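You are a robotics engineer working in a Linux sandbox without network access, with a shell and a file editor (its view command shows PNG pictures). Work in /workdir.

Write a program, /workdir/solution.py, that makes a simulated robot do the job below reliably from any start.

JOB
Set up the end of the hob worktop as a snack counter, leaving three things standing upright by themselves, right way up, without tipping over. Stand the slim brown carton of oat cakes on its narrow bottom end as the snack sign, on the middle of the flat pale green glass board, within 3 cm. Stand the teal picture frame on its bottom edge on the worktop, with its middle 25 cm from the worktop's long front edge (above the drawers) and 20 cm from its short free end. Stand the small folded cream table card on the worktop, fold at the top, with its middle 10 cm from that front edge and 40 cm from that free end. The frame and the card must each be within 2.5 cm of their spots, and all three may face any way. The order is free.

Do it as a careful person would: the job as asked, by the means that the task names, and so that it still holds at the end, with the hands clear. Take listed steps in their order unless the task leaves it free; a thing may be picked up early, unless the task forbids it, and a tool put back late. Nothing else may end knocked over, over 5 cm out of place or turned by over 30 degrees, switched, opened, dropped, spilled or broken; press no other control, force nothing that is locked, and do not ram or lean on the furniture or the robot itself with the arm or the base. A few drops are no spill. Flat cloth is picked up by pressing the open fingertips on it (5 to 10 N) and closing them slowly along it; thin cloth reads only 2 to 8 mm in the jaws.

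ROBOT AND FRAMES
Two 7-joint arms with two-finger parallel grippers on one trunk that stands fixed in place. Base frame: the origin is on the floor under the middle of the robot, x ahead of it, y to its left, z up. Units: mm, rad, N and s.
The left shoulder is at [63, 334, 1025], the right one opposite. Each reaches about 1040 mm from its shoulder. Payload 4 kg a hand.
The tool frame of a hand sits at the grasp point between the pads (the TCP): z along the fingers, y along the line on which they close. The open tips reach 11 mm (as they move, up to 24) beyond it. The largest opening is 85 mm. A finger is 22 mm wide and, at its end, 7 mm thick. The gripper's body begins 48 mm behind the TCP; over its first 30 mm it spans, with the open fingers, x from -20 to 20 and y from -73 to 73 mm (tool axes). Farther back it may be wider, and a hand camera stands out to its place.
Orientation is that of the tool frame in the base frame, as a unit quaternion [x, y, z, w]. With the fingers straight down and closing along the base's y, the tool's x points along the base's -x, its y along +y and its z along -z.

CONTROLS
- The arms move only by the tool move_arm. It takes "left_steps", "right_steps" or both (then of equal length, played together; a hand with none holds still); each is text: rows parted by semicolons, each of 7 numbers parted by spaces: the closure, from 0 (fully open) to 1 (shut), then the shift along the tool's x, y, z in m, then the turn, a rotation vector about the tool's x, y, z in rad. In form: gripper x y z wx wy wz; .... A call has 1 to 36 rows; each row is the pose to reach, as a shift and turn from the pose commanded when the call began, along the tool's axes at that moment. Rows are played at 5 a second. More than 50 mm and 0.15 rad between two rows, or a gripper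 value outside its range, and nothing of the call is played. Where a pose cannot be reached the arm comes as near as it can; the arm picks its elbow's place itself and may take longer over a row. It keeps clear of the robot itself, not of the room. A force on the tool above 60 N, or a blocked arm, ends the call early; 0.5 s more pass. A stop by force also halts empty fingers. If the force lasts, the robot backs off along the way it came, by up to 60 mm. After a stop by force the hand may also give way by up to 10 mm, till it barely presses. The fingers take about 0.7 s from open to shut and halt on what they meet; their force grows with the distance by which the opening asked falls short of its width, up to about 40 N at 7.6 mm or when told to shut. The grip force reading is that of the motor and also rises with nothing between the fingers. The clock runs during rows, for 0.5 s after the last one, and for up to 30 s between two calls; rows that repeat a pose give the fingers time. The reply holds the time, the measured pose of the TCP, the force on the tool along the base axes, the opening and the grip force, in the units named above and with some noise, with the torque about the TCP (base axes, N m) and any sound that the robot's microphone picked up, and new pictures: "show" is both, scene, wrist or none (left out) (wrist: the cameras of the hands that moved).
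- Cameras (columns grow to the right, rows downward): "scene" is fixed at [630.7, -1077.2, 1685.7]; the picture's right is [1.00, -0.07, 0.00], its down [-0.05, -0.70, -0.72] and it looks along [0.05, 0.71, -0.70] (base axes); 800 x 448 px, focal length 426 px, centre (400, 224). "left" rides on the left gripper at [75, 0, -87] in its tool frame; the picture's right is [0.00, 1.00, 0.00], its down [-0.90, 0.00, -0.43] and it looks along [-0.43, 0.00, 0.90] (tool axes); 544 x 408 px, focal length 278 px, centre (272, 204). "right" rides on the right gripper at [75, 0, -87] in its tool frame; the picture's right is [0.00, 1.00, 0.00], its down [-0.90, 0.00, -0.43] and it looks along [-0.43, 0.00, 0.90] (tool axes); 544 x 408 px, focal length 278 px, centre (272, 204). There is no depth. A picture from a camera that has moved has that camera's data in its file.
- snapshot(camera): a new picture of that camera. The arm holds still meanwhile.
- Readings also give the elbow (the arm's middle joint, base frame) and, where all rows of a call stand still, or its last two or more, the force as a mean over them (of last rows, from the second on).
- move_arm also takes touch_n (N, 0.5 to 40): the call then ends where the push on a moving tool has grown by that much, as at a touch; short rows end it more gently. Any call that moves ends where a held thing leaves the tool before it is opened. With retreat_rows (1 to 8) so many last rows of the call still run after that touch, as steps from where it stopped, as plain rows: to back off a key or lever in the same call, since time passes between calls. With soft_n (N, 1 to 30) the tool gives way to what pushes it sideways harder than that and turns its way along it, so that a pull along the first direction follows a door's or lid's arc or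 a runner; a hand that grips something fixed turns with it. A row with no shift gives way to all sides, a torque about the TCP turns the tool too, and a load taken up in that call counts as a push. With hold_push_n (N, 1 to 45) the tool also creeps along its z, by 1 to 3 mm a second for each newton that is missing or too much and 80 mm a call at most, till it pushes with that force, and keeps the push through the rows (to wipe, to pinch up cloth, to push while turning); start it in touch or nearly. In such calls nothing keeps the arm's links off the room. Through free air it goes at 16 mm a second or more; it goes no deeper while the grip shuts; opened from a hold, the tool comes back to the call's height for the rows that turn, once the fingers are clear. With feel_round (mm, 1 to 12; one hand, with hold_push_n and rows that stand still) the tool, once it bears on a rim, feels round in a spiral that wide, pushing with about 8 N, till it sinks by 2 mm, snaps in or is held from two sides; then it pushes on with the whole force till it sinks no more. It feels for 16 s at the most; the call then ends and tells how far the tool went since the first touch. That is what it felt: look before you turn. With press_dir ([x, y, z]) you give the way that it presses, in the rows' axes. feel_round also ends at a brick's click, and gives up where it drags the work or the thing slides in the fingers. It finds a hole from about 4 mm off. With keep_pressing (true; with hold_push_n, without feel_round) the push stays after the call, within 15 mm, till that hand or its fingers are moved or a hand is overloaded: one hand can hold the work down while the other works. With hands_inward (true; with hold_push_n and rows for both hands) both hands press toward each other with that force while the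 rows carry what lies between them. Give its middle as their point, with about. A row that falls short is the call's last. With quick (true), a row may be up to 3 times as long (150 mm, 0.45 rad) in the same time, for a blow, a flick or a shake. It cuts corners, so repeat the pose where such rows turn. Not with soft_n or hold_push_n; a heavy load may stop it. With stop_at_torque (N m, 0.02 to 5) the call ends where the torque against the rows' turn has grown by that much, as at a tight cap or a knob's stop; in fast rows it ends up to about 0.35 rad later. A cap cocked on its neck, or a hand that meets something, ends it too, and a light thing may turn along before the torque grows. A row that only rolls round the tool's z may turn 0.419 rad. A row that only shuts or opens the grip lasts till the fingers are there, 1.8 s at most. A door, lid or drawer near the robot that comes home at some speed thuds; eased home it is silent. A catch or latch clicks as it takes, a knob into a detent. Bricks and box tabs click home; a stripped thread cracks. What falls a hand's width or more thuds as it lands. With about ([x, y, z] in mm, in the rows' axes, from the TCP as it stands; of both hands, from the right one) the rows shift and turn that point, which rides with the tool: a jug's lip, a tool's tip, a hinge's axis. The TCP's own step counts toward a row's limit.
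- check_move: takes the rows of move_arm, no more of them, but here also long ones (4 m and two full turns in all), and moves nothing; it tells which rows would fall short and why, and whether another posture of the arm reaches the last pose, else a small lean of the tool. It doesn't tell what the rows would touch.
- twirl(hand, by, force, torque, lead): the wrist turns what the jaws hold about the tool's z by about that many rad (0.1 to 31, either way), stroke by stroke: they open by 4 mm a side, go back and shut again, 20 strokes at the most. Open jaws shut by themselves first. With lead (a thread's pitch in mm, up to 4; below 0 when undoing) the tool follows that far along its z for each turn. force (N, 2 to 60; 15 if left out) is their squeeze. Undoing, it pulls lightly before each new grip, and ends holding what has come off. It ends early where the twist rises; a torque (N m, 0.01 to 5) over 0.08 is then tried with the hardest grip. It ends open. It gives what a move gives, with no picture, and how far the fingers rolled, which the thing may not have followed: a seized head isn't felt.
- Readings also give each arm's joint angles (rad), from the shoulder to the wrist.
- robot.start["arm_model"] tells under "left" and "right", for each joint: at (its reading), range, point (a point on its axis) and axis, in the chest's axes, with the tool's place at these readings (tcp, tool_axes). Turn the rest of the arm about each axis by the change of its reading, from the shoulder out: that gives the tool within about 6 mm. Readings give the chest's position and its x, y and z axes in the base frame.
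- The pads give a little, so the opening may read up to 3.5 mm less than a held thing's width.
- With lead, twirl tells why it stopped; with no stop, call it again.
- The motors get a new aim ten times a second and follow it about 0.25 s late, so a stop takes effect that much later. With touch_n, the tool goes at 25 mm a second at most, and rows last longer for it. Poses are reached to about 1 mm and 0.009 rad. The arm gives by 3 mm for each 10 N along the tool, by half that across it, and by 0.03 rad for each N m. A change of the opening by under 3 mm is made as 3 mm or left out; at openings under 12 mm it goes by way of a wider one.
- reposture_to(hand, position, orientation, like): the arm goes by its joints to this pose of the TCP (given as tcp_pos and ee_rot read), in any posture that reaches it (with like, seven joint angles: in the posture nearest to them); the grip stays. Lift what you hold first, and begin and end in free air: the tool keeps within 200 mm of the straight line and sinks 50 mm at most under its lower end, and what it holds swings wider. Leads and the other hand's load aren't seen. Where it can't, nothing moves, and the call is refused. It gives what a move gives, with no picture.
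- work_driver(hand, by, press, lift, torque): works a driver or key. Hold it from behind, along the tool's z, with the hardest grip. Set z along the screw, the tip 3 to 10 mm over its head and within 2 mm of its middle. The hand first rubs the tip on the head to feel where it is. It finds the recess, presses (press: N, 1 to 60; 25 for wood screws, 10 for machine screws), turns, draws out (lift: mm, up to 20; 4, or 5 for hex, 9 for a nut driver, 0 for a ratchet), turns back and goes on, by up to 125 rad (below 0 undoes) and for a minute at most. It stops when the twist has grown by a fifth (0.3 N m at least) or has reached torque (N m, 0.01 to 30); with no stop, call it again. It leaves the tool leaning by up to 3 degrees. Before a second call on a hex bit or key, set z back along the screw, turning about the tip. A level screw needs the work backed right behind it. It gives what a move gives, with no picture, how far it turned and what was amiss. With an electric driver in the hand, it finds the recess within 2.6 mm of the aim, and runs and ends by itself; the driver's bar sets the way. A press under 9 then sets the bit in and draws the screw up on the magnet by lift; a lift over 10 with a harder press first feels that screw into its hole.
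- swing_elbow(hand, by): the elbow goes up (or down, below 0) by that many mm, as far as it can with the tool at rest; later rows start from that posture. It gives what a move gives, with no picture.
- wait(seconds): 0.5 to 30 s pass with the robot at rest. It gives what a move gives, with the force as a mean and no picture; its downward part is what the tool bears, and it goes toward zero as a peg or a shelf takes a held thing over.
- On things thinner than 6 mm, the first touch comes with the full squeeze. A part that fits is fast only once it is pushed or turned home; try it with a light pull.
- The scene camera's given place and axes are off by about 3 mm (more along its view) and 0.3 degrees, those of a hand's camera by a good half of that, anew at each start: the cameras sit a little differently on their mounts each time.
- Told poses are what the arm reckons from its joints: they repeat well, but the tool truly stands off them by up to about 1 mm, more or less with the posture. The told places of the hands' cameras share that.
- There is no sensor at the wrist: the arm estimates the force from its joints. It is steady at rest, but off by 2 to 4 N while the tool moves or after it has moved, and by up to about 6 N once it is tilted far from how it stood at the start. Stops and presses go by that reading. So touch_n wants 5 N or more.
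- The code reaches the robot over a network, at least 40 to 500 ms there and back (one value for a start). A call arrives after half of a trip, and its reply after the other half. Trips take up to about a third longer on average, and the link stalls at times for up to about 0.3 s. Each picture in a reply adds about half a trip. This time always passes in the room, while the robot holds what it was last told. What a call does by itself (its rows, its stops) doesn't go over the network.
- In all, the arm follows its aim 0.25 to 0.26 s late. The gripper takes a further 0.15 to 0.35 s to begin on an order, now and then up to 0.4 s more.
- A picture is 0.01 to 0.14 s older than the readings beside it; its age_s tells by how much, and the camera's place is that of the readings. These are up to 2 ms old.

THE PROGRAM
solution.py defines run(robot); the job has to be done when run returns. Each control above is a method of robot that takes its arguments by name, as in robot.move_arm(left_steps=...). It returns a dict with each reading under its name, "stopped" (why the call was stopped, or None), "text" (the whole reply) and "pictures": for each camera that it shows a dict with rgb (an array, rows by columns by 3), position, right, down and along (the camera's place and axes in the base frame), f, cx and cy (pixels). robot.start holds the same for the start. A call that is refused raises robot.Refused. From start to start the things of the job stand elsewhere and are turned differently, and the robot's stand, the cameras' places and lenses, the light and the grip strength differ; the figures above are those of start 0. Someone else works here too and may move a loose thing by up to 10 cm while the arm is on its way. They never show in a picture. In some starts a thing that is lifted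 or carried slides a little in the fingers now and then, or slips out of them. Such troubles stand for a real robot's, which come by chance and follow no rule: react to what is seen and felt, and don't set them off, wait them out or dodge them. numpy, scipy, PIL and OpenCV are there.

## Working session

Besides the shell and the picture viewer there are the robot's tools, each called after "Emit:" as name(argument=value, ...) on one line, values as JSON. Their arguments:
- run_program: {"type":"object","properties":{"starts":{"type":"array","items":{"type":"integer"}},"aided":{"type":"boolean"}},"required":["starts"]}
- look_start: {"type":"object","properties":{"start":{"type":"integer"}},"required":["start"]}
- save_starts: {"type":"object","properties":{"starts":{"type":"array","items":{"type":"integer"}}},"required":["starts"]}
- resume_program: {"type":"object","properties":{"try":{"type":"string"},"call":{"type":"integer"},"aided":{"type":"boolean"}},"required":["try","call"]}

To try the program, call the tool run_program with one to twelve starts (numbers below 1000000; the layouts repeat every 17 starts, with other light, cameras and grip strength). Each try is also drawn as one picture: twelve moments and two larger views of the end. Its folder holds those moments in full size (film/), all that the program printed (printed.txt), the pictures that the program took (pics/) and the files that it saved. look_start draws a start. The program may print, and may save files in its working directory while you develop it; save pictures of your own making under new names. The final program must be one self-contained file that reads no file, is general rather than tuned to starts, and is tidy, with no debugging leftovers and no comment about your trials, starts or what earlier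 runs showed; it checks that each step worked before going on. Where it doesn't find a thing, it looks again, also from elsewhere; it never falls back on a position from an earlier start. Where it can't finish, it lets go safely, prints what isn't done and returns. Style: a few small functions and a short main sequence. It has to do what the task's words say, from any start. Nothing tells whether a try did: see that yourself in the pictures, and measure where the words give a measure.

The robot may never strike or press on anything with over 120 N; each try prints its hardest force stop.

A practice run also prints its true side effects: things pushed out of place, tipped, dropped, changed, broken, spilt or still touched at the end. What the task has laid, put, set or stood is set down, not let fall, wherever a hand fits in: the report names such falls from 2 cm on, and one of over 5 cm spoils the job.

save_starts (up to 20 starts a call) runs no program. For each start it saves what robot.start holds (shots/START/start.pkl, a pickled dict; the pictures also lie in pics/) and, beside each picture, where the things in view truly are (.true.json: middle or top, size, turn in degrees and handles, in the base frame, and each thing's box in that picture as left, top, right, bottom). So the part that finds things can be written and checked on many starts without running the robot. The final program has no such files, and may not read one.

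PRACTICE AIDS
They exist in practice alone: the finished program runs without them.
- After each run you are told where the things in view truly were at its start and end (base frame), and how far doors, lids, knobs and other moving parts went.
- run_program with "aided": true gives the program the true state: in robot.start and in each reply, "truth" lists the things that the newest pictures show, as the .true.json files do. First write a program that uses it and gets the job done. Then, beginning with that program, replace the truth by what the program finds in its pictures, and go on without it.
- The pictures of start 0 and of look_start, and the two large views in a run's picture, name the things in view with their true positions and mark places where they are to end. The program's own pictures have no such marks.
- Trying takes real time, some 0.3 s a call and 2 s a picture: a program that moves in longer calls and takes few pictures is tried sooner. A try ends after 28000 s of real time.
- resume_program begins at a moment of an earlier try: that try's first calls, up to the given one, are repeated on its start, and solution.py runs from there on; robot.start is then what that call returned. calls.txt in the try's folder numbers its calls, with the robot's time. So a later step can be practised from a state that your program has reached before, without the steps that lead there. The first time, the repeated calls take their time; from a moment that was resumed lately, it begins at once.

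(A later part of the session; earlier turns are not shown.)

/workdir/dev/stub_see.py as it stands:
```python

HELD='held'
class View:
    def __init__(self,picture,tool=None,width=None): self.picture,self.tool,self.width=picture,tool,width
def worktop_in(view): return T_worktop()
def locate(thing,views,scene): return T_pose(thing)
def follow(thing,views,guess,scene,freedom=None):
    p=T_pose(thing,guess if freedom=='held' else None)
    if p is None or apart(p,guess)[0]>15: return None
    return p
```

```bash
cd /workdir && ls -la . src dev && cat dev/build.sh && cat src/a_geo.py src/b_things.py
```

```text
.:
total 68
drwxr-xr-x  9 agent agent  4096 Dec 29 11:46 .
drwxr-xr-x 22 root  root   4096 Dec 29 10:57 ..
drwxr-xr-x  9 agent agent  4096 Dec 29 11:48 dev
drwxr-xr-x  2 agent agent  4096 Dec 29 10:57 pics
drwxr-xr-x 22 agent agent  4096 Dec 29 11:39 runs
drwxr-xr-x 19 agent agent  4096 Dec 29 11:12 shots
-rw-r--r--  1 agent agent 26628 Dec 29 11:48 solution.py
drwxr-xr-x  2 agent agent  4096 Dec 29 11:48 src
drwxr-xr-x  3 agent agent  4096 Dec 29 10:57 start0
drwxr-xr-x  2 agent agent  4096 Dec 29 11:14 v

dev:
total 76
drwxr-xr-x 9 agent agent 4096 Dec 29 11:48 .
drwxr-xr-x 9 agent agent 4096 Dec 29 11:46 ..
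drwxr-xr-x 2 agent agent 4096 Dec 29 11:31 __pycache__
-rw-r--r-- 1 agent agent  265 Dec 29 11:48 build.sh
drwxr-xr-x 2 agent agent 4096 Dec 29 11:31 cnt0
drwxr-xr-x 2 agent agent 4096 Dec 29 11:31 cnt1
drwxr-xr-x 2 agent agent 4096 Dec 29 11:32 cnt2
drwxr-xr-x 2 agent agent 4096 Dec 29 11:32 cnt3
drwxr-xr-x 2 agent agent 4096 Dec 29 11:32 cnt4
drwxr-xr-x 2 agent agent 4096 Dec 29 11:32 cnt5
-rw-r--r-- 1 agent agent 1682 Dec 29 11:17 common.py
-rw-r--r-- 1 agent agent 2799 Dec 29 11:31 exp.py
-rw-r--r-- 1 agent agent 1671 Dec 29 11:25 kin.py
-rw-r--r-- 1 agent agent 2298 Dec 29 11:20 mlib.py
-rw-r--r-- 1 agent agent  669 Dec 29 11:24 mont.py
-rw-r--r-- 1 agent agent  965 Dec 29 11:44 slides.py
-rw-r--r-- 1 agent agent  396 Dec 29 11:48 stub_see.py
-rw-r--r-- 1 agent agent 3592 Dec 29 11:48 tail.py
-rw-r--r-- 1 agent agent  712 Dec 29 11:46 tplan.py

src:
total 36
drwxr-xr-x 2 agent agent 4096 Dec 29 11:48 .
drwxr-xr-x 9 agent agent 4096 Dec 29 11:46 ..
-rw-r--r-- 1 agent agent 3254 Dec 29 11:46 a_geo.py
-rw-r--r-- 1 agent agent 2666 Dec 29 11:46 b_things.py
-rw-r--r-- 1 agent agent 6992 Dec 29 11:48 d_plan.py
-rw-r--r-- 1 agent agent 9728 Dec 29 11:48 e_act.py
cd /workdir
case $1 in
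 aided) cat src/a_geo.py src/b_things.py dev/stub_see.py src/d_plan.py src/e_act.py dev/tail.py > solution.py;;
 dev) cat src/[a-e]_*.py dev/tail.py > solution.py;;
 final) cat src/[a-e]_*.py > solution.py;;
esac
python3 -c "import solution"
"""Set up the snack counter: stand the carton, the picture frame and the table card on their spots.

Poses are 4x4 matrices in the base frame (mm). A thing's own frame lies under its middle, with x
along its width and z up. The worktop's frame lies at its free front corner, with x along the front
edge and y toward the wall.
"""
import functools
import itertools
from collections import namedtuple

import cv2
import numpy as np
from scipy.spatial.transform import Rotation

TOP = 910.0                      # height of the worktop above the floor
inv = np.linalg.inv
norm = np.linalg.norm


class Trouble(Exception):
    """A step did not work; the hands are to let go and the scene is to be looked at again."""


# ---------------------------------------------------------------- geometry

def rigid(rotvec=(0, 0, 0), position=(0, 0, 0)):
    pose = np.eye(4)
    pose[:3, :3] = Rotation.from_rotvec(rotvec).as_matrix()
    pose[:3, 3] = position
    return pose


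def shift(x=0.0, y=0.0, z=0.0):
    return rigid(position=(x, y, z))


def turn(axis, degrees):
    return rigid(np.eye(3)["xyz".index(axis)] * np.radians(degrees))


def rotvec(pose):
    return Rotation.from_matrix(pose[:3, :3]).as_rotvec()


def apply(pose, points):
    """Points carried by a pose, or by each of a stack of poses."""
    return points @ np.swapaxes(pose[..., :3, :3], -1, -2) + pose[..., None, :3, 3]


def apart(a, b):
    """Distance (mm) and angle (degrees) between two poses."""
    return norm(a[:3, 3] - b[:3, 3]), np.degrees(norm(rotvec(inv(a) @ b)))


def between(a, b, mm, degrees):
    """Poses on the straight way from a to b, without a, at most so far apart."""
    distance, angle = apart(a, b)
    count = int(max(distance / mm, angle / degrees)) + 1
    step = inv(a) @ b
    return [a @ rigid(rotvec(step) * k / count, step[:3, 3] * k / count) for k in range(1, count + 1)]


def dots(a, b, spacing):
    """Evenly spread points on a line, without its ends."""
    count = max(2, round(norm(b - a) / spacing))
    return a + np.outer((np.arange(count) + 0.5) / count, b - a)


class Prism:
    """A convex solid: a counter-clockwise outline in y and z, drawn out along x."""

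    def __init__(self, width, outline):
        n = len(outline)
        self.corners = np.array([(x, y, z) for x in (-width / 2, width / 2) for y, z in outline], float)
        self.faces = [[i, (i + 1) % n, (i + 1) % n + n, i + n] for i in range(n)]
        self.faces += [list(range(n))[::-1], list(range(n, 2 * n))]
        a, b, c = self.corners[[face[:3] for face in self.faces]].transpose(1, 0, 2)
        self.normals = np.cross(b - a, c - b)
        self.normals /= norm(self.normals, axis=1, keepdims=True)
        self.offsets = (self.normals * a).sum(1)
        self.edges = [(*sorted(set(f) & set(g)), i, j)
                      for (i, f), (j, g) in itertools.combinations(enumerate(self.faces), 2)
                      if len(set(f) & set(g)) == 2]

    def distance(self, points):
        """A lower bound of each point's distance; below zero inside."""
        return (points @ self.normals.T - self.offsets).max(-1)


def block(width, depth, height):
    return Prism(width, [(-depth / 2, 0), (depth / 2, 0), (depth / 2, height), (-depth / 2, height)])


# ---------------------------------------------------------------- the things

FINGERS_DOWN = turn("x", 180)    # with the hand's camera on the +x side


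class Thing:
    """Shape of a thing and how to handle it.

    holds:   (tilt of the fingers toward x, TCP along x, TCP height), the best first
    lean:    (degrees, y at the foot) of the plane between the pads
    opening: of the fingers on the way in and out
    squeeze: (opening to ask for first, least and most grip force)
    lift:    height of its foot while it is carried
    """

    def __init__(self, name, parts, holds=(), lean=(0, 0), opening=0, squeeze=None, lift=0):
        self.name, self.parts = name, parts
        self.opening, self.squeeze, self.lift = opening, squeeze, lift
        plane = shift(y=lean[1]) @ turn("x", lean[0])
        self.holds = [plane @ turn("z", side) @ shift(along, 0, height) @ turn("y", -tilt) @ FINGERS_DOWN
                      for tilt, along, height in holds for side in (0, 180)]
        self.height = max(part.corners[:, 2].max() for part in parts)
        self.shell = np.vstack([np.vstack([p.corners] + [dots(*p.corners[[a, b]], 18) for a, b, *_ in p.edges])
                                for p in parts])

    def distance(self, pose, points):
        local = apply(inv(pose), points)
        return np.min([part.distance(local) for part in self.parts], axis=0)


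CARTON = Thing("oat cake carton", [block(90, 50, 170)],
               holds=[(70, -31, 130), (45, -30, 155), (15, 0, 153)],
               opening=72, squeeze=(46, 9, 16), lift=22)
FRAME = Thing("picture frame", [Prism(125, [(21.7, 0), (36, 2.3), (7.8, 180), (-6.5, 177.7)]),
                                Prism(40, [(-36, 0), (21.7, 0), (5, 105)])],
              holds=[(30, -3, 160), (15, 0, 159), (45, -15, 165)], lean=(9, 28.8),
              opening=34, squeeze=(7, 12, 45), lift=18)
CARD = Thing("table card", [Prism(70, [(-20.5, 0), (20.5, 0), (0, 45)])],
             holds=[(10, 0, 48), (25, 0, 48.5), (40, -6, 47.5)],
             opening=40, squeeze=(14, 2, 11), lift=18)
BOARD = Thing("glass board", [block(360, 280, 5)])
RACK = Thing("kettle rack", [block(480, 280, 460)])
RACK_PLACE = shift(850, 465)     # on the worktop
JOB = (CARTON, FRAME, CARD)
SPOTS = {FRAME: (200, 250), CARD: (400, 100)}    # from the free end, from the front edge


def goal_of(thing, scene):
    """The point on which the thing's middle has to stand."""
    if thing is CARTON:
        return scene[BOARD][:3, 3] + (0, 0, BOARD.height)
    return (scene["worktop"] @ shift(*SPOTS[thing]))[:3, 3]


def miss(thing, scene):
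    return norm((scene[thing][:3, 3] - goal_of(thing, scene))[:2])
```

```bash
cd /workdir && cat src/d_plan.py src/e_act.py
```

```text
# ---------------------------------------------------------------- planning

SHOULDER = {"right": np.array([60, -330, 1025]), "left": np.array([60, 330, 1025])}
WRIST = 309                      # from the TCP back to the wrist
STAND_OFF = 85                   # from a hold to where the fingers are clear above the thing
HOVER = TOP + 285                # the TCP's height in passing over the things
ROOMY, TIGHT = 15, 3             # clearance that is plenty, and the least that will do

Move = namedtuple("Move", "thing hand hold route room key")


@functools.cache
def hand_shape(opening):
    """Balls (centres in the tool frame, radii) that cover a hand with its camera."""
    pad = opening / 2
    finger = [(19, pad + 4, 4), (11, pad + 4, 4), (3, pad + 5, 5), (-6, pad + 6, 6), (-15, pad + 8, 8),
              (-25, pad + 15, 11), (-38, (pad + 75) / 2, 11), (-52, 58 + pad / 10, 11), (-70, 62, 11)]
    balls = [(x, side * y, z, r) for z, y, r in finger for x in (-7, 0, 7) for side in (-1, 1)]
    balls += [(0, y, -69, 21) for y in (-35, 0, 35)] + [(0, 0, -z, 47) for z in range(115, 330, 25)]
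    balls += [(75, 0, -97, 32), (-45, 0, -115, 28), (55, -25, -170, 30), (55, 25, -170, 30)]
    balls = np.array(balls, float)
    return balls[:, :3], balls[:, 3]


def room(scene, thing, poses, points, radii=0):
    """For each pose, the clearance between the points that it carries and all that stands about."""
    placed = apply(np.array(poses), points)
    others = [(t, scene[t]) for t in JOB if t is not thing and t in scene]
    others.append((RACK, scene["worktop"] @ RACK_PLACE))
    return np.min([(t.distance(pose, placed) - radii).min(-1) for t, pose in others], axis=0)


def within_reach(hand, tools):
    """A rough test: the wrist within the arm's span and the camera's side not toward the shoulder."""
    tools = np.array(tools)
    out = tools[:, :3, 3] - SHOULDER[hand]
    span = norm(out - WRIST * tools[:, :3, 2], axis=1)
    ahead = np.cross((0, 0, 1), tools[:, :3, 1])
    return np.all((span > 330) & (span < 705) & ((ahead * out).sum(1) > -0.25 * norm(out, axis=1)))


def way_in(tool):
    """The poses above, before and at a hold; the last leg slants down in the plane between the pads."""
    upward = tool[2, :3] * (1, 0, 1)
    out = upward / norm(upward) - (0, 0, 1)
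    before = tool @ shift(*STAND_OFF * out / norm(out))
    return [shift(z=HOVER - before[2, 3]) @ before, before, tool]


def room_to_enter(scene, thing, hand, tool):
    """Clearance of the open hand on its way in to a hold or out of it."""
    above, before, _ = way_in(tool)
    if not within_reach(hand, [above, before, tool]):
        return -np.inf
    tools = between(above, before, 25, 5) + between(before, tool, 10, 5)
    return room(scene, thing, tools, *hand_shape(thing.opening)).min()


def best_route(scene, thing, hand, hold, end):
    """The clearance and the corner poses of a low way to the end pose, round whatever stands between."""
    start = scene[thing]
    a, b = shift(z=thing.lift) @ start, shift(z=thing.lift + start[2, 3] - end[2, 3]) @ end
    centres, radii = hand_shape(thing.opening)
    points = np.vstack([thing.shell, apply(hold, centres)])
    radii = np.r_[np.zeros(len(thing.shell)), radii]
    grid = apply(scene["worktop"], np.array([(x, y, a[2, 3] - TOP) for x in range(80, 760, 45)
                                             for y in range(75, 320, 40)]))
    detour = norm(grid - a[:3, 3], axis=1) + norm(grid - b[:3, 3], axis=1) - norm((a - b)[:3, 3])
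    routes = [[a, b]] + [[a, rigid(rotvec(facing), grid[k]), b]
                         for k in np.argsort(detour) if detour[k] < 320 for facing in (a, b)]
    best = (-np.inf, None)
    for route in routes:
        if within_reach(hand, [pose @ hold for pose in route]):
            poses = np.array([a] + [p for leg in itertools.pairwise(route) for p in between(*leg, 15, 6)])
            clear = room(scene, thing, poses, points, radii)
            # Where it stood close to something, all that counts is that it gets away from there.
            near_start = np.maximum(0, 1 - norm(poses[:, :3, 3] - a[:3, 3], axis=1) / 40)
            clear = (clear + near_start * max(0, ROOMY - max(clear[0], TIGHT))).min()
            if clear > best[0] + 1:
                best = (clear, route + [end])
            if clear >= ROOMY:
                break
    return best


def plan_move(scene, thing, target, barred, turns=(0, -20, 20, -35, 35, -60, 60, -90, 90)):
    """The roomiest way to bring a thing to a point, turned as little as need be; None if there is none."""
    best, needed = None, TIGHT
    for hand, (k, hold) in itertools.product(SHOULDER, enumerate(thing.holds)):
        pick = min(ROOMY, room_to_enter(scene, thing, hand, scene[thing] @ hold))
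        for degrees in turns:
            key = (thing, hand, k, degrees)
            if pick < needed or key in barred:
                continue
            end = rigid(rotvec(scene[thing]), target) @ turn("z", degrees)
            place = min(room_to_enter(scene, thing, hand, end @ hold), room(scene, thing, [end], thing.shell)[0])
            if place >= needed:
                carry, route = best_route(scene, thing, hand, hold, end)
                if carry >= needed:
                    best = Move(thing, hand, hold, route, min(pick, place, carry), key)
                    needed = best.room + 3
    return best


def plan_order(scene, todo, barred):
    """The first move of the roomiest order, and the least clearance in all of that order."""
    best = (None, -np.inf if todo else ROOMY)
    for thing in todo:
        move = plan_move(scene, thing, goal_of(thing, scene), barred)
        if move:
            _, later = plan_order({**scene, thing: move.route[-1]}, [t for t in todo if t is not thing], barred)
            clear = min(move.room, max(later, 0))
            if clear > best[1] + 1:
                best = (move, clear)
            if clear > ROOMY - 3:
                break
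    return best


def plan_aside(scene, todo, barred):
    """A move to a free place, or a turn on the spot, after which one of the things can go to its goal."""
    grid = apply(scene["worktop"], np.array([(x, y, 0) for x in range(90, 620, 100) for y in (90, 190, 290)]))
    for thing in [t for t in (CARD, FRAME, CARTON) if t in scene]:
        alone = {key: pose for key, pose in scene.items() if key is not thing}
        helped = [t for t in todo if t is thing or plan_move(alone, t, goal_of(t, scene), barred)]
        here = scene[thing][:3, 3]
        for target in sorted([here, *grid], key=lambda p: norm(p - here)) if helped else ():
            for degrees in (0, -45, 45, -90, 90):
                after = {**scene, thing: rigid(rotvec(scene[thing]), target) @ turn("z", degrees)}
                move = plan_move(scene, thing, target, barred, [degrees])
                if move and any(plan_move(after, t, goal_of(t, scene), barred) for t in helped):
                    return move
    return None


# ---------------------------------------------------------------- the arms

POSTURE = [-0.2, 0.6, -0.8, 1.5, 0.3, 0.8, 0.0]      # elbow up and out, far from the joints' ends
LOOKOUTS = {                                         # on the worktop: (x, y, z, heading, tilt), joint angles
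    "right": ((500, -120, 320, 90, 52), [-1.4, 0.6, -1.5, 1.6, 0.0, 1.1, 0.6]),
    "left": ((-130, 200, 340, 5, 55), [0.7, -0.6, 0.5, 1.9, 0.0, 1.2, 0.5]),
}


class Arm:
    """One arm, moved to poses in the base frame."""

    def __init__(self, robot, name):
        self.robot, self.name = robot, name
        self.opening = 85.0
        self.read(robot.start)

    def read(self, reply):
        get = lambda key: reply[f"{self.name}_{key}"]
        self.pose = rigid(Rotation.from_quat(get("ee_rot")).as_rotvec(), get("tcp_pos"))
        self.width, self.grip = get("grip_width"), get("gripper_force")
        self.stopped = reply["stopped"]

    def steps(self, poses):
        relative = [inv(self.pose) @ pose for pose in poses]
        rows = [[1 - self.opening / 85, *step[:3, 3] / 1000, *rotvec(step)] for step in relative]
        return {f"{self.name}_steps": "; ".join(" ".join(f"{x:.5f}" for x in row) for row in rows)}

    def play(self, poses, **options):
        self.read(self.robot.move_arm(**self.steps(poses), **options))

    def go(self, target, speed=150, **options):
        """Go straight to a pose at about so many mm a second, unless something stops the arm."""
        poses = between(self.pose, target, speed / 5, speed / 25)
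        for first in range(0, len(poses), 35):
            self.play(poses[first:first + 35], **options)
            if self.stopped:
                break

    def reach(self, target, speed=150, **options):
        self.go(target, speed, **options)
        if self.stopped or apart(self.pose, target)[0] > 8:
            raise Trouble(f"the {self.name} hand did not get through: {self.stopped or 'out of reach'}")

    def swing(self, target, like=POSTURE):
        """Go by the joints, high above the things."""
        self.read(self.robot.reposture_to(hand=self.name, position=target[:3, 3].tolist(), like=like,
                                          orientation=Rotation.from_matrix(target[:3, :3]).as_quat().tolist()))

    def can_follow(self, poses):
        return "fall short" not in self.robot.check_move(**self.steps(poses))["text"]

    def fingers(self, opening):
        self.opening = float(np.clip(opening, 0, 85))
        self.play([self.pose])

    def rise(self):
        if self.pose[2, 3] < HOVER - 5:
            self.go(shift(z=HOVER - self.pose[2, 3]) @ self.pose)

    def look(self):
        return View(self.robot.snapshot(camera=self.name)["pictures"][self.name], self.pose, self.width)

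    def look_out(self, worktop, aside=0):
        """Go to this arm's lookout, or so far to one side of it, and take a picture."""
        (x, y, z, heading, tilt), like = LOOKOUTS[self.name]
        pose = worktop @ shift(x, y, z) @ turn("z", heading) @ shift(y=aside) @ turn("y", -tilt) @ FINGERS_DOWN
        if apart(self.pose, pose)[0] > 5:
            self.rise()
            self.swing(pose, like)
        if self.opening < 85:
            self.fingers(85)
        return self.look()


# ---------------------------------------------------------------- handling

def approach(arm, move, scene):
    """Bring the open fingers round the thing in short steps, looking each time whether it is still there."""
    thing = move.thing
    for left in (1, 0.75, 0.5, 0.25, 0):
        _, before, tool = way_in(scene[thing] @ move.hold)
        target = shift(*(before - tool)[:3, 3] * left) @ tool
        arm.reach(target, **({} if left == 1 else {"speed": 50, "touch_n": 9}))
        seen = follow(thing, [arm.look()], scene[thing], scene)
        if seen is None or apart(seen, scene[thing])[0] > 10:
            raise Trouble(f"the {thing.name} is no longer where it was")
        if left > 0.3:
            scene[thing] = seen


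def grip(arm, thing):
    """Close the fingers until they squeeze firmly enough, but no more than the thing bears."""
    opening, least, most = thing.squeeze
    for _ in range(4):
        arm.fingers(opening)
        if least <= arm.grip <= most or arm.grip < 1 and arm.width < thing.squeeze[0] - 2:
            break
        width = arm.width
        opening += np.clip(((arm.grip - (least + most) / 2) / 5), -1.5, 1.5)
        arm.fingers(width + 5)
    else:
        arm.fingers(opening)
    if arm.grip < least / 2:
        raise Trouble(f"the fingers did not get hold of the {thing.name}")


def carry(arm, move, scene):
    """Lift the thing a little and take it along its route, watching whether it slides in the fingers.

    Returns the tool's pose in the thing's frame, and whether the route's end was reached.
    """
    thing = move.thing
    first = hold = inv(scene[thing]) @ arm.pose
    seen = follow(thing, [arm.look()], scene[thing], {}, HELD)
    if seen is None:
        return hold, False
    bias = inv(seen) @ scene[thing]      # of the camera: it takes what is seen to what is there
    start = shift(z=thing.lift) @ scene[thing]
    corners = [start, *move.route[1:-1]]
    for pose in [start] + [p for leg in itertools.pairwise(corners) for p in between(*leg, 28, 8)]:
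        arm.go(pose @ hold, speed=50)
        if arm.stopped or arm.grip < 1 or apart(arm.pose, pose @ hold)[0] > 8:
            return hold, False
        seen = follow(thing, [arm.look()], arm.pose @ inv(bias @ hold), {}, HELD)
        if seen is None:
            return hold, False
        now = inv(seen @ bias) @ arm.pose
        if apart(now, hold)[0] > 2 or apart(now, hold)[1] > 1.5:
            hold = now
        if apart(hold, first)[0] > 9 or apart(hold, first)[1] > 8:
            return hold, False
    return hold, True


def set_down(arm, thing, target):
    """Lower the held thing until it stands; the card is too light to be felt, so it goes by height alone."""
    if thing is CARD:
        arm.go(target, speed=25, touch_n=8)
        return
    arm.go(shift(z=-4) @ target, speed=15, touch_n=5)
    if arm.stopped and arm.pose[2, 3] > target[2, 3] + 2:
        arm.go(shift(z=max(-6, target[2, 3] - 2 - arm.pose[2, 3])) @ arm.pose, speed=10, touch_n=5)


def withdraw(arm, thing):
    """Let go, and leave the way the hand came in."""
    if arm.opening < thing.opening:
        arm.fingers(thing.opening)
    if arm.pose[2, 3] < TOP + thing.height + 40:
        arm.go(way_in(arm.pose)[1], speed=80)
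    arm.rise()


def carry_out(arm, move, scene, barred):
    thing = move.thing
    way = way_in(scene[thing] @ move.hold)
    arm.swing(way[0])
    if not arm.can_follow(way[1:] + [pose @ move.hold for pose in move.route] + way_in(move.route[-1] @ move.hold)[::-1]):
        barred.add(move.key)
        raise Trouble(f"the arm cannot follow that way with the {thing.name}")
    try:
        arm.fingers(thing.opening)
        if follow(thing, [arm.look()], scene[thing], scene) is None:
            raise Trouble(f"the {thing.name} is no longer where it was")
        approach(arm, move, scene)
        grip(arm, thing)
        hold, arrived = carry(arm, move, scene)
        here = arm.pose @ inv(hold)
        scene[thing] = move.route[-1] if arrived else standing(here, scene)
        if arm.grip >= 1:
            set_down(arm, thing, scene[thing] @ hold)
        if not arrived:
            raise Trouble(f"the {thing.name} slid in the fingers")
    finally:
        withdraw(arm, thing)


def standing(pose, scene):
    """The upright pose under a pose: on the board if its middle is over that, else on the worktop."""
    x, y = pose[:2, 3]
    over_board = BOARD.distance(scene[BOARD], np.array([[x, y, TOP + 1]]))[0] < 0
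    return shift(x, y, TOP + BOARD.height * over_board) @ rigid((0, 0, np.arctan2(pose[1, 0], pose[0, 0])))


# ---------------------------------------------------------------- the job

def find_worktop(arm):
    """Look down on the worktop's corner, from several places if need be."""
    for x, y in ((380, 80), (400, 180), (340, 0), (470, 100)):
        arm.rise()
        arm.go(shift(x, y, HOVER) @ turn("y", 180))
        worktop = worktop_in(arm.look())
        if worktop is not None:
            return worktop
    raise Trouble("the worktop's corner was not found")


def survey(robot, arms, scene):
    """Find the things afresh; look from other places for any that is not seen."""
    missing = [BOARD, *JOB]
    for aside in (0, 130, -130):
        views = [arm.look_out(scene["worktop"], aside) for arm in arms.values()]
        views.append(View(robot.snapshot(camera="scene")["pictures"]["scene"]))
        for thing in (FRAME, CARTON, BOARD, CARD):
            if thing in missing:
                pose = locate(thing, views, scene)
                scene.pop(thing, None)
                if pose is not None:
                    scene[thing] = pose
                    missing.remove(thing)
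        if not missing:
            break


def unfinished(scene):
    return [t for t in JOB if t not in scene or t is CARTON and BOARD not in scene or miss(t, scene) > 10]


def run(robot):
    arms = {name: Arm(robot, name) for name in SHOULDER}
    scene, barred = {"worktop": find_worktop(arms["left"])}, set()
    for _ in range(14):
        survey(robot, arms, scene)
        todo = [t for t in unfinished(scene) if t in scene]
        move = todo and (plan_order(scene, todo, barred)[0] or plan_aside(scene, todo, barred))
        if not move:
            break
        try:
            carry_out(arms[move.hand], move, scene, barred)
        except Trouble as trouble:
            print(trouble)
    print("not done:", [t.name for t in unfinished(scene)])
```

```bash
cd /workdir && cat dev/stub_see.py dev/tail.py dev/common.py dev/mont.py dev/tplan.py
```

```text
HELD='held'
class View:
    def __init__(self,picture,tool=None,width=None): self.picture,self.tool,self.width=picture,tool,width
def worktop_in(view): return T_worktop()
def locate(thing,views,scene): return T_pose(thing)
def follow(thing,views,guess,scene,freedom=None):
    p=T_pose(thing,guess if freedom=='held' else None)
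    if p is None or apart(p,guess)[0]>15: return None
    return p

# ---- development wrapper: records every call, view and truth
import pickle as _pk, time as _tm, builtins as _b
_N={CARTON:'oat cakes box',FRAME:'photo frame',CARD:'table card',BOARD:'glass worktop saver'}
_T={};_LOG=[];_PH=['start']
def T_worktop():
    return shift(*_T['hob worktop end']['top'])@turn('z',-45)@shift(-265,-275)
def T_pose(thing,held=None):
    t=_T.get(_N[thing])
    if t is None or (t['tilt']>12): return None
    return shift(*t['centre'][:2],t['centre'][2]-thing.height/2 if held is not None else t['foot_top_z'][0])@turn('z',t['yaw']+(90 if thing is BOARD else 180))
def _note(*a): _b.print(*a,file=_F,flush=True)
class _Spy:
    def __init__(s,r):
        s.r=r;s.start=r.start;s.Refused=r.Refused;s.n=0;s.t=0
        _T.update({t['name']:t for t in r.start.get('truth',[])})
    def __getattr__(s,name):
        def call(**kw):
            r=getattr(s.r,name)(**kw);s.n+=1;s.t=r.get('time',s.t)
            now={t['name']:t for t in r.get('truth',[])}
            for k,t in now.items():
                o=_T.get(k)
                if o and 'centre' in t and (norm(np.subtract(t['centre'],o['centre']))>3 or abs(t['tilt']-o['tilt'])>2) and not (_PH[0] in('carry','set_down','grip') and k==_PH[1]):
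                    _note('  CHANGED',k,np.subtract(t['centre'],o['centre']),'yaw',t['yaw'],'tilt',t['tilt'],'in',_PH,'call',s.n)
            _T.update(now)
            if r['stopped'] and _PH[0]!='set_down': _note('  STOP',s.n,_PH,r['stopped'][:110])
            if name=='check_move' and 'short' in r['text']: _note('  CHECK',r['text'][:200])
            snd=[v for k,v in r.items() if 'sound' in k]
            if snd: _note('  SOUND',s.n,snd)
            if name!='snapshot' and name!='check_move': s.last=r
            for cam,p in r['pictures'].items():
                L=getattr(s,'last',s.start);hand={h:(L[h+'_tcp_pos'],L[h+'_ee_rot'],L[h+'_grip_width']) for h in('left','right')}
                _LOG.append(dict(call=s.n,cam=cam,phase=list(_PH),hands=hand,truth=dict(_T),picture={**p,'rgb':cv2.imencode('.png',p['rgb'])[1]}))
            return r
        return call
def _phase(name,thing=None,show=None):
    f=globals()[name]
    def g(*a,**k):
        old=list(_PH);_PH[:]=[name,_N[thing(a)] if thing else None]
        try:
            r=f(*a,**k)
            if show: _note(f'{_SPY.n} t={_SPY.t:.0f} {name}',_PH[1] or '',*show(a,r))
            return r
        finally: _PH[:]=old
    globals()[name]=g
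def _err(t,scene):
    if t not in scene: return 'none'
    p=T_pose(t)
    return '?' if p is None else '%.1f'%apart(p,scene[t])[0]
def _tt(t):
    x=_T.get(_N[t]);return x and (x['tilt'],x['foot_top_z'][0]-910)
_phase('find_worktop',None,lambda a,r:[r[:3,3].round(1),np.degrees(rotvec(r)[2]).round(2)])
_phase('survey',None,lambda a,r:[f'{t.name[-5:]} {a[2][t][:2,3].round() if t in a[2] else None} e={_err(t,a[2])}' for t in(*JOB,BOARD)])
_phase('approach',lambda a:a[1].thing,lambda a,r:[a[1].key[1:],'room',round(a[1].room),'legs',len(a[1].route)-2,'e',_err(a[1].thing,a[2])])
_phase('grip',lambda a:a[1],lambda a,r:[round(a[0].opening,1),a[0].width,a[0].grip])
_phase('carry',lambda a:a[1].thing,lambda a,r:[r[1],np.round(apart(r[0],a[1].hold),1),a[0].grip,_tt(a[1].thing)])
_phase('set_down',lambda a:a[1],lambda a,r:[round(a[0].pose[2,3]-a[2][2,3],1),_tt(a[1])])
_phase('withdraw',lambda a:a[1])
_phase('carry_out',lambda a:a[1].thing)
_run=run
def print(*a): _note('>>',*a);_b.print(*a)
def run(robot):
    global _F,_SPY
    _F=open('log.txt','w');_SPY=_Spy(robot)
    try: _run(_SPY)
    finally: _pk.dump(_LOG,open('views.pkl','wb'))
import json,pickle,numpy as np
U=np.array([1,-1,0])/2**.5; V=np.array([1,1,0])/2**.5
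def truth(i):
    d={}
    for c in ['scene','left','right']:
        for t in json.load(open(f'/workdir/shots/{i}/pics/000_{c}.true.json'))['things']: d[t['name']]=t
    return d
def start(i): return pickle.load(open(f'/workdir/shots/{i}/start.pkl','rb'))
def corner(d): return np.array(d['hob worktop end']['top'])-265*U-275*V
def ray(p,px):
    d=p['along']+p['right']*(px[0]-p['cx'])/p['f']+p['down']*(px[1]-p['cy'])/p['f']; return d/np.linalg.norm(d)
def tri(obs):
    A=np.zeros((3,3));b=np.zeros(3)
    for o,d in obs:
        M=np.eye(3)-np.outer(d,d);A+=M;b+=M@o
    x=np.linalg.solve(A,b)
    return x,[np.linalg.norm(np.cross(x-o,d)).round(1) for o,d in obs]
import cv2
def proj(p,X):
    d=np.atleast_2d(X)-p['position'];z=d@p['along']
    return np.stack([p['cx']+p['f']*(d@p['right'])/z,p['cy']+p['f']*(d@p['down'])/z],-1)
def boxedges(t):
    a=np.radians(t['yaw']);R=np.array([[np.cos(a),-np.sin(a),0],[np.sin(a),np.cos(a),0],[0,0,1]])
    C=np.array([[i,j,k] for i in(-.5,.5) for j in(-.5,.5) for k in(-.5,.5)])*t['size']@R.T+t['centre']
    return [(C[a],C[b]) for a in range(8) for b in range(a) if bin(a^b).count('1')==1]
def draw(p,edges,S=2,col=(0,255,255),im=None):
    if im is None: im=cv2.resize(p['rgb'],None,fx=S,fy=S,interpolation=cv2.INTER_CUBIC)
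    for a,b in edges:
        P=np.linspace(a,b,12);P=P[(P-p['position'])@p['along']>30]
        if len(P)<2: continue
        q=((proj(p,P))*S-.5)*16
        cv2.polylines(im,[np.clip(q,-1e6,1e6).astype(np.int32)],False,col,1,cv2.LINE_AA,4)
    return im
def save(n,im): cv2.imwrite(f'/workdir/v/{n}.png',im[...,::-1])
import sys,cv2,glob,numpy as np,os
run=sys.argv[1];cols=int(sys.argv[2]);sc=float(sys.argv[3]);pats=sys.argv[4:]
fs=[f for p in pats for f in sorted(glob.glob(f'/workdir/runs/{run}*/pics/{p}*.png'))]
ims=[]
for f in fs:
    im=cv2.imread(f)
    if im.shape[1]!=544: im=cv2.copyMakeBorder(cv2.resize(im,(544,305),interpolation=cv2.INTER_AREA),0,103,0,0,0)
    cv2.putText(im,f.split('/')[-3][:3]+' '+os.path.basename(f)[:-4],(4,16),0,.55,(0,255,255),2);ims.append(cv2.resize(im,None,fx=sc,fy=sc,interpolation=cv2.INTER_AREA))
while len(ims)%cols: ims.append(ims[0]*0)
cv2.imwrite('/workdir/v/a.png',np.vstack([np.hstack(ims[i:i+cols]) for i in range(0,len(ims),cols)]))
import sys,time
from common import *
exec(''.join(open(f'/workdir/src/{n}.py').read() for n in ['a_geo','b_things','d_plan']))
NAMES={CARTON:'oat cakes box',FRAME:'photo frame',CARD:'table card',BOARD:'glass worktop saver'}
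def tpose(t): return shift(*t['centre'][:2],t['foot_top_z'][0])@turn('z',t['yaw']+(90 if 'glass' in t['name'] else 180))
def tscene(d):
    s={k:tpose(d[n]) for k,n in NAMES.items()};s['worktop']=shift(*corner(d))@turn('z',-45);return s
if __name__=='__main__':
  for i in range(17):
    s=tscene(truth(i));t0=time.time();out=[]
    for t in JOB:
        m=plan_move(s,t,goal_of(t,s));out.append(m and (m[1][1:],round(m[0].room),len(m[0].route)))
    print(i,out,round(time.time()-t0,1))
```

Emit:
run_program(starts=[17,18,20], aided=true)

```text
start 17: the program crashed; ended at 25 s after 11 calls; force stops 0; side effects: none; picture: runs/008_start17/film.png
truly, at the start (base frame, mm): oat cakes box middle [724.0, -158.0, 995.0], turned -135.0 degrees; glass worktop saver middle [909.0, -504.0, 912.0], turned 56.0 degrees; photo frame middle [542.0, -132.0, 1000.0], turned -135.0 degrees; hob worktop end top [601.0, 14.0, 910.0], turned -45.0 degrees; table card middle [482.0, 137.0, 933.0], turned -135.0 degrees; cocoa jug middle [657.0, 304.0, 945.0], turned -135.0 degrees
truly, at the end (base frame, mm): oat cakes box middle [724.0, -158.0, 995.0], turned -135.0 degrees; glass worktop saver middle [909.0, -504.0, 912.0], turned 56.0 degrees; photo frame middle [542.0, -132.0, 1000.0], turned -135.0 degrees; hob worktop end top [601.0, 14.0, 910.0], turned -45.0 degrees; table card middle [482.0, 137.0, 933.0], turned -135.0 degrees; milk frother start button middle [994.0, -179.0, 1126.0], slid to -0.0 (shut 0.0, open 4.0); mobile phone middle [834.0, -85.0, 914.0], turned -115.0 degrees; frother jug middle [1012.0, -140.0, 1210.0], turned -175.0 degrees; milk frother middle [1036.0, -138.0, 1129.0], turned -45.0 degrees; frother lid middle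 [1036.0, -138.0, 1288.0], turned -135.0 degrees; mint tea box middle [983.0, -198.0, 967.0], turned -45.0 degrees; kettle switch middle [1064.0, -223.0, 1147.0], turned to 0.0 degrees (shut 0.0, open 14.0); china tree ornament middle [978.0, -104.0, 1440.0], turned -135.0 degrees; milk frother cord middle [967.0, 53.0, 1102.0]; lemon tea box middle [1043.0, -258.0, 969.0], turned -45.0 degrees
truly, parts that move: kettle switch turns from 0 (shut) to 14 (open) degrees: 0 at the start, 0 to 0 on the way, 0 at the end; milk frother start button slides from 0 (shut) to 4 (open) mm: -0 at the start, -0 to -0 on the way, -0 at the end
Traceback (most recent call last):
  File "solution.py", line 594, in run
    try: _run(_SPY)
         ~~~~^^^^^^
  File "solution.py", line 526, in run
    carry_out(arms[move.hand], move, scene, barred)
    ~~~~~~~~~^^^^^^^^^^^^^^^^^^^^^^^^^^^^^^^^^^^^^^
  File "solution.py", line 570, in g
    r=f(*a,**k)
  File "solution.py", line 455, in carry_out
    if not arm.can_follow(way[1:] + [pose @ move.hold for pose in move.route] + way_in(move.route[-1] @ move.hold)[::-1]):
           ~~~~~~~~~~~~~~^^^^^^^^^^^^^^^^^^^^^^^^^^^^^^^^^^^^^^^^^^^^^^^^^^^^^^^^^^^^^^^^^^^^^^^^^^^^^^^^^^^^^^^^^^^^^^^^
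  File "solution.py", line 347, in can_follow
    return "fall short" not in self.robot.check_move(**self.steps(poses))["text"]
                               ~~~~~~~~~~~~~~~~~~~~~^^^^^^^^^^^^^^^^^^^^^
  File "solution.py", line 552, in call
    if o and 'centre' in t and (norm(np.subtract(t['centre'],o['centre']))>3 or abs(t['tilt']-o['tilt'])>2) and not (_PH[0] in('carry','set_down','grip') and k==_PH[1]):
                                                                                    ~^^^^^^^^
KeyError: 'tilt'

start 18: the program crashed; ended at 25 s after 9 calls; force stops 0; side effects: none; picture: runs/008_start18/film.png
truly, at the start (base frame, mm): oat cakes box middle [740.0, -172.0, 995.0], turned -135.0 degrees; glass worktop saver middle [861.0, -399.0, 912.0], turned 39.0 degrees; photo frame middle [641.0, -136.0, 1000.0], turned -135.0 degrees; hob worktop end top [636.0, 49.0, 910.0], turned -45.0 degrees; table card middle [565.0, -90.0, 933.0], turned -135.0 degrees
truly, at the end (base frame, mm): oat cakes box middle [740.0, -172.0, 995.0], turned -135.0 degrees; glass worktop saver middle [861.0, -399.0, 912.0], turned 39.0 degrees; photo frame middle [641.0, -136.0, 1000.0], turned -135.0 degrees; hob worktop end top [636.0, 49.0, 910.0], turned -45.0 degrees; table card middle [565.0, -90.0, 933.0], turned -135.0 degrees; milk frother start button middle [1030.0, -144.0, 1126.0], slid to -0.0 (shut 0.0, open 4.0); mobile phone middle [870.0, -49.0, 914.0], turned -115.0 degrees; frother jug middle [1048.0, -105.0, 1210.0], turned -175.0 degrees; mint tea box middle [1018.0, -163.0, 967.0], turned -45.0 degrees; milk frother middle [1071.0, -102.0, 1129.0], turned -45.0 degrees; frother lid middle [1071.0, -103.0, 1288.0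], turned -135.0 degrees; kettle switch middle [1099.0, -188.0, 1147.0], turned to 0.0 degrees (shut 0.0, open 14.0); china tree ornament middle [1013.0, -69.0, 1440.0], turned -135.0 degrees
truly, parts that move: kettle switch turns from 0 (shut) to 14 (open) degrees: 0 at the start, 0 to 0 on the way, 0 at the end; milk frother start button slides from 0 (shut) to 4 (open) mm: -0 at the start, -0 to -0 on the way, -0 at the end
Traceback (most recent call last):
  File "solution.py", line 594, in run
    try: _run(_SPY)
         ~~~~^^^^^^
  File "solution.py", line 526, in run
    carry_out(arms[move.hand], move, scene, barred)
    ~~~~~~~~~^^^^^^^^^^^^^^^^^^^^^^^^^^^^^^^^^^^^^^
  File "solution.py", line 570, in g
    r=f(*a,**k)
  File "solution.py", line 455, in carry_out
    if not arm.can_follow(way[1:] + [pose @ move.hold for pose in move.route] + way_in(move.route[-1] @ move.hold)[::-1]):
           ~~~~~~~~~~~~~~^^^^^^^^^^^^^^^^^^^^^^^^^^^^^^^^^^^^^^^^^^^^^^^^^^^^^^^^^^^^^^^^^^^^^^^^^^^^^^^^^^^^^^^^^^^^^^^^
  File "solution.py", line 347, in can_follow
    return "fall short" not in self.robot.check_move(**self.steps(poses))["text"]
                               ~~~~~~~~~~~~~~~~~~~~~^^^^^^^^^^^^^^^^^^^^^
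  File "solution.py", line 552, in call
    if o and 'centre' in t and (norm(np.subtract(t['centre'],o['centre']))>3 or abs(t['tilt']-o['tilt'])>2) and not (_PH[0] in('carry','set_down','grip') and k==_PH[1]):
                                                                                    ~^^^^^^^^
KeyError: 'tilt'

start 20: the program crashed; ended at 55 s after 40 calls; force stops 0; side effects: none; picture: runs/008_start20/film.png
truly, at the start (base frame, mm): oat cakes box middle [600.0, -236.0, 995.0], turned -135.0 degrees; glass worktop saver middle [904.0, -398.0, 912.0], turned 51.0 degrees; photo frame middle [667.0, -131.0, 1000.0], turned -135.0 degrees; hob worktop end top [601.0, 85.0, 910.0], turned -45.0 degrees; table card middle [426.0, -52.0, 933.0], turned -135.0 degrees; cocoa jug middle [657.0, 374.0, 945.0], turned -135.0 degrees; mobile phone middle [834.0, -14.0, 914.0], turned -115.0 degrees
truly, at the end (base frame, mm): oat cakes box middle [680.0, -305.0, 995.0], turned -134.0 degrees; glass worktop saver middle [904.0, -398.0, 912.0], turned 51.0 degrees; photo frame middle [667.0, -131.0, 1000.0], turned -135.0 degrees; hob worktop end top [601.0, 85.0, 910.0], turned -45.0 degrees; table card middle [426.0, -52.0, 933.0], turned -135.0 degrees; mobile phone middle [834.0, -14.0, 914.0], turned -115.0 degrees; mint tea box middle [983.0, -127.0, 967.0], turned -45.0 degrees; lemon tea box middle [1043.0, -187.0, 969.0], turned -45.0 degrees; kettle switch middle [1064.0, -152.0, 1147.0], turned to 0.0 degrees (shut 0.0, open 14.0)
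truly, parts that move: kettle switch turns from 0 (shut) to 14 (open) degrees: 0 at the start, 0 to 0 on the way, 0 at the end
Traceback (most recent call last):
  File "solution.py", line 464, in carry_out
    hold, arrived = carry(arm, move, scene)
                    ~~~~~^^^^^^^^^^^^^^^^^^
  File "solution.py", line 570, in g
    r=f(*a,**k)
  File "solution.py", line 421, in carry
    seen = follow(thing, [arm.look()], arm.pose @ inv(bias @ hold), {}, HELD)
                          ~~~~~~~~^^
  File "solution.py", line 358, in look
    return View(self.robot.snapshot(camera=self.name)["pictures"][self.name], self.pose, self.width)
                ~~~~~~~~~~~~~~~~~~~^^^^^^^^^^^^^^^^^^
  File "solution.py", line 552, in call
    if o and 'centre' in t and (norm(np.subtract(t['centre'],o['centre']))>3 or abs(t['tilt']-o['tilt'])>2) and not (_PH[0] in('carry','set_down','grip') and k==_PH[1]):
                                                                                    ~^^^^^^^^
KeyError: 'tilt'

During handling of the above exception, another exception occurred:

Traceback (most recent call last):
  File "solution.py", line 594, in run
    try: _run(_SPY)
         ~~~~^^^^^^
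  File "solution.py", line 526, in run
    carry_out(arms[move.hand], move, scene, barred)
    ~~~~~~~~~^^^^^^^^^^^^^^^^^^^^^^^^^^^^^^^^^^^^^^
  File "solution.py", line 570, in g
    r=f(*a,**k)
  File "solution.py", line 472, in carry_out
    withdraw(arm, thing)
    ~~~~~~~~^^^^^^^^^^^^
  File "solution.py", line 570, in g
    r=f(*a,**k)
  File "solution.py", line 445, in withdraw
    arm.fingers(thing.opening)
    ~~~~~~~~~~~^^^^^^^^^^^^^^^
  File "solution.py", line 351, in fingers
    self.play([self.pose])
    ~~~~~~~~~^^^^^^^^^^^^^
  File "solution.py", line 326, in play
    self.read(self.robot.move_arm(**self.steps(poses), **options))
              ~~~~~~~~~~~~~~~~~~~^^^^^^^^^^^^^^^^^^^^^^^^^^^^^^^^
  File "solution.py", line 552, in call
    if o and 'centre' in t and (norm(np.subtract(t['centre'],o['centre']))>3 or abs(t['tilt']-o['tilt'])>2) and not (_PH[0] in('carry','set_down','grip') and k==_PH[1]):
                                                                                    ~^^^^^^^^
KeyError: 'tilt'
```

```bash
cd /workdir && sed -i "s/if o and 'centre' in t and (norm/if o and 'centre' in t and 'tilt' in t and (norm/" dev/tail.py && sh dev/build.sh aided && cat runs/008_start20/log.txt
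```

```text
3 t=3 find_worktop  [219.2  77.9 910. ] -45.0
9 t=17 survey  arton [ 600. -236.] e=0.0 frame [ 667. -131.] e=0.0  card [426. -52.] e=0.0 board [ 904. -398.] e=0.0
23 t=34 approach oat cakes box ('right', 0, -20) room 13 legs 2 e 0.0
28 t=43 grip oat cakes box 43.9 48.3 11.1
  CHANGED oat cakes box [ -7.  -2. -22.] yaw -134.0 tilt 0 in ['withdraw', 'oat cakes box'] call 40
```

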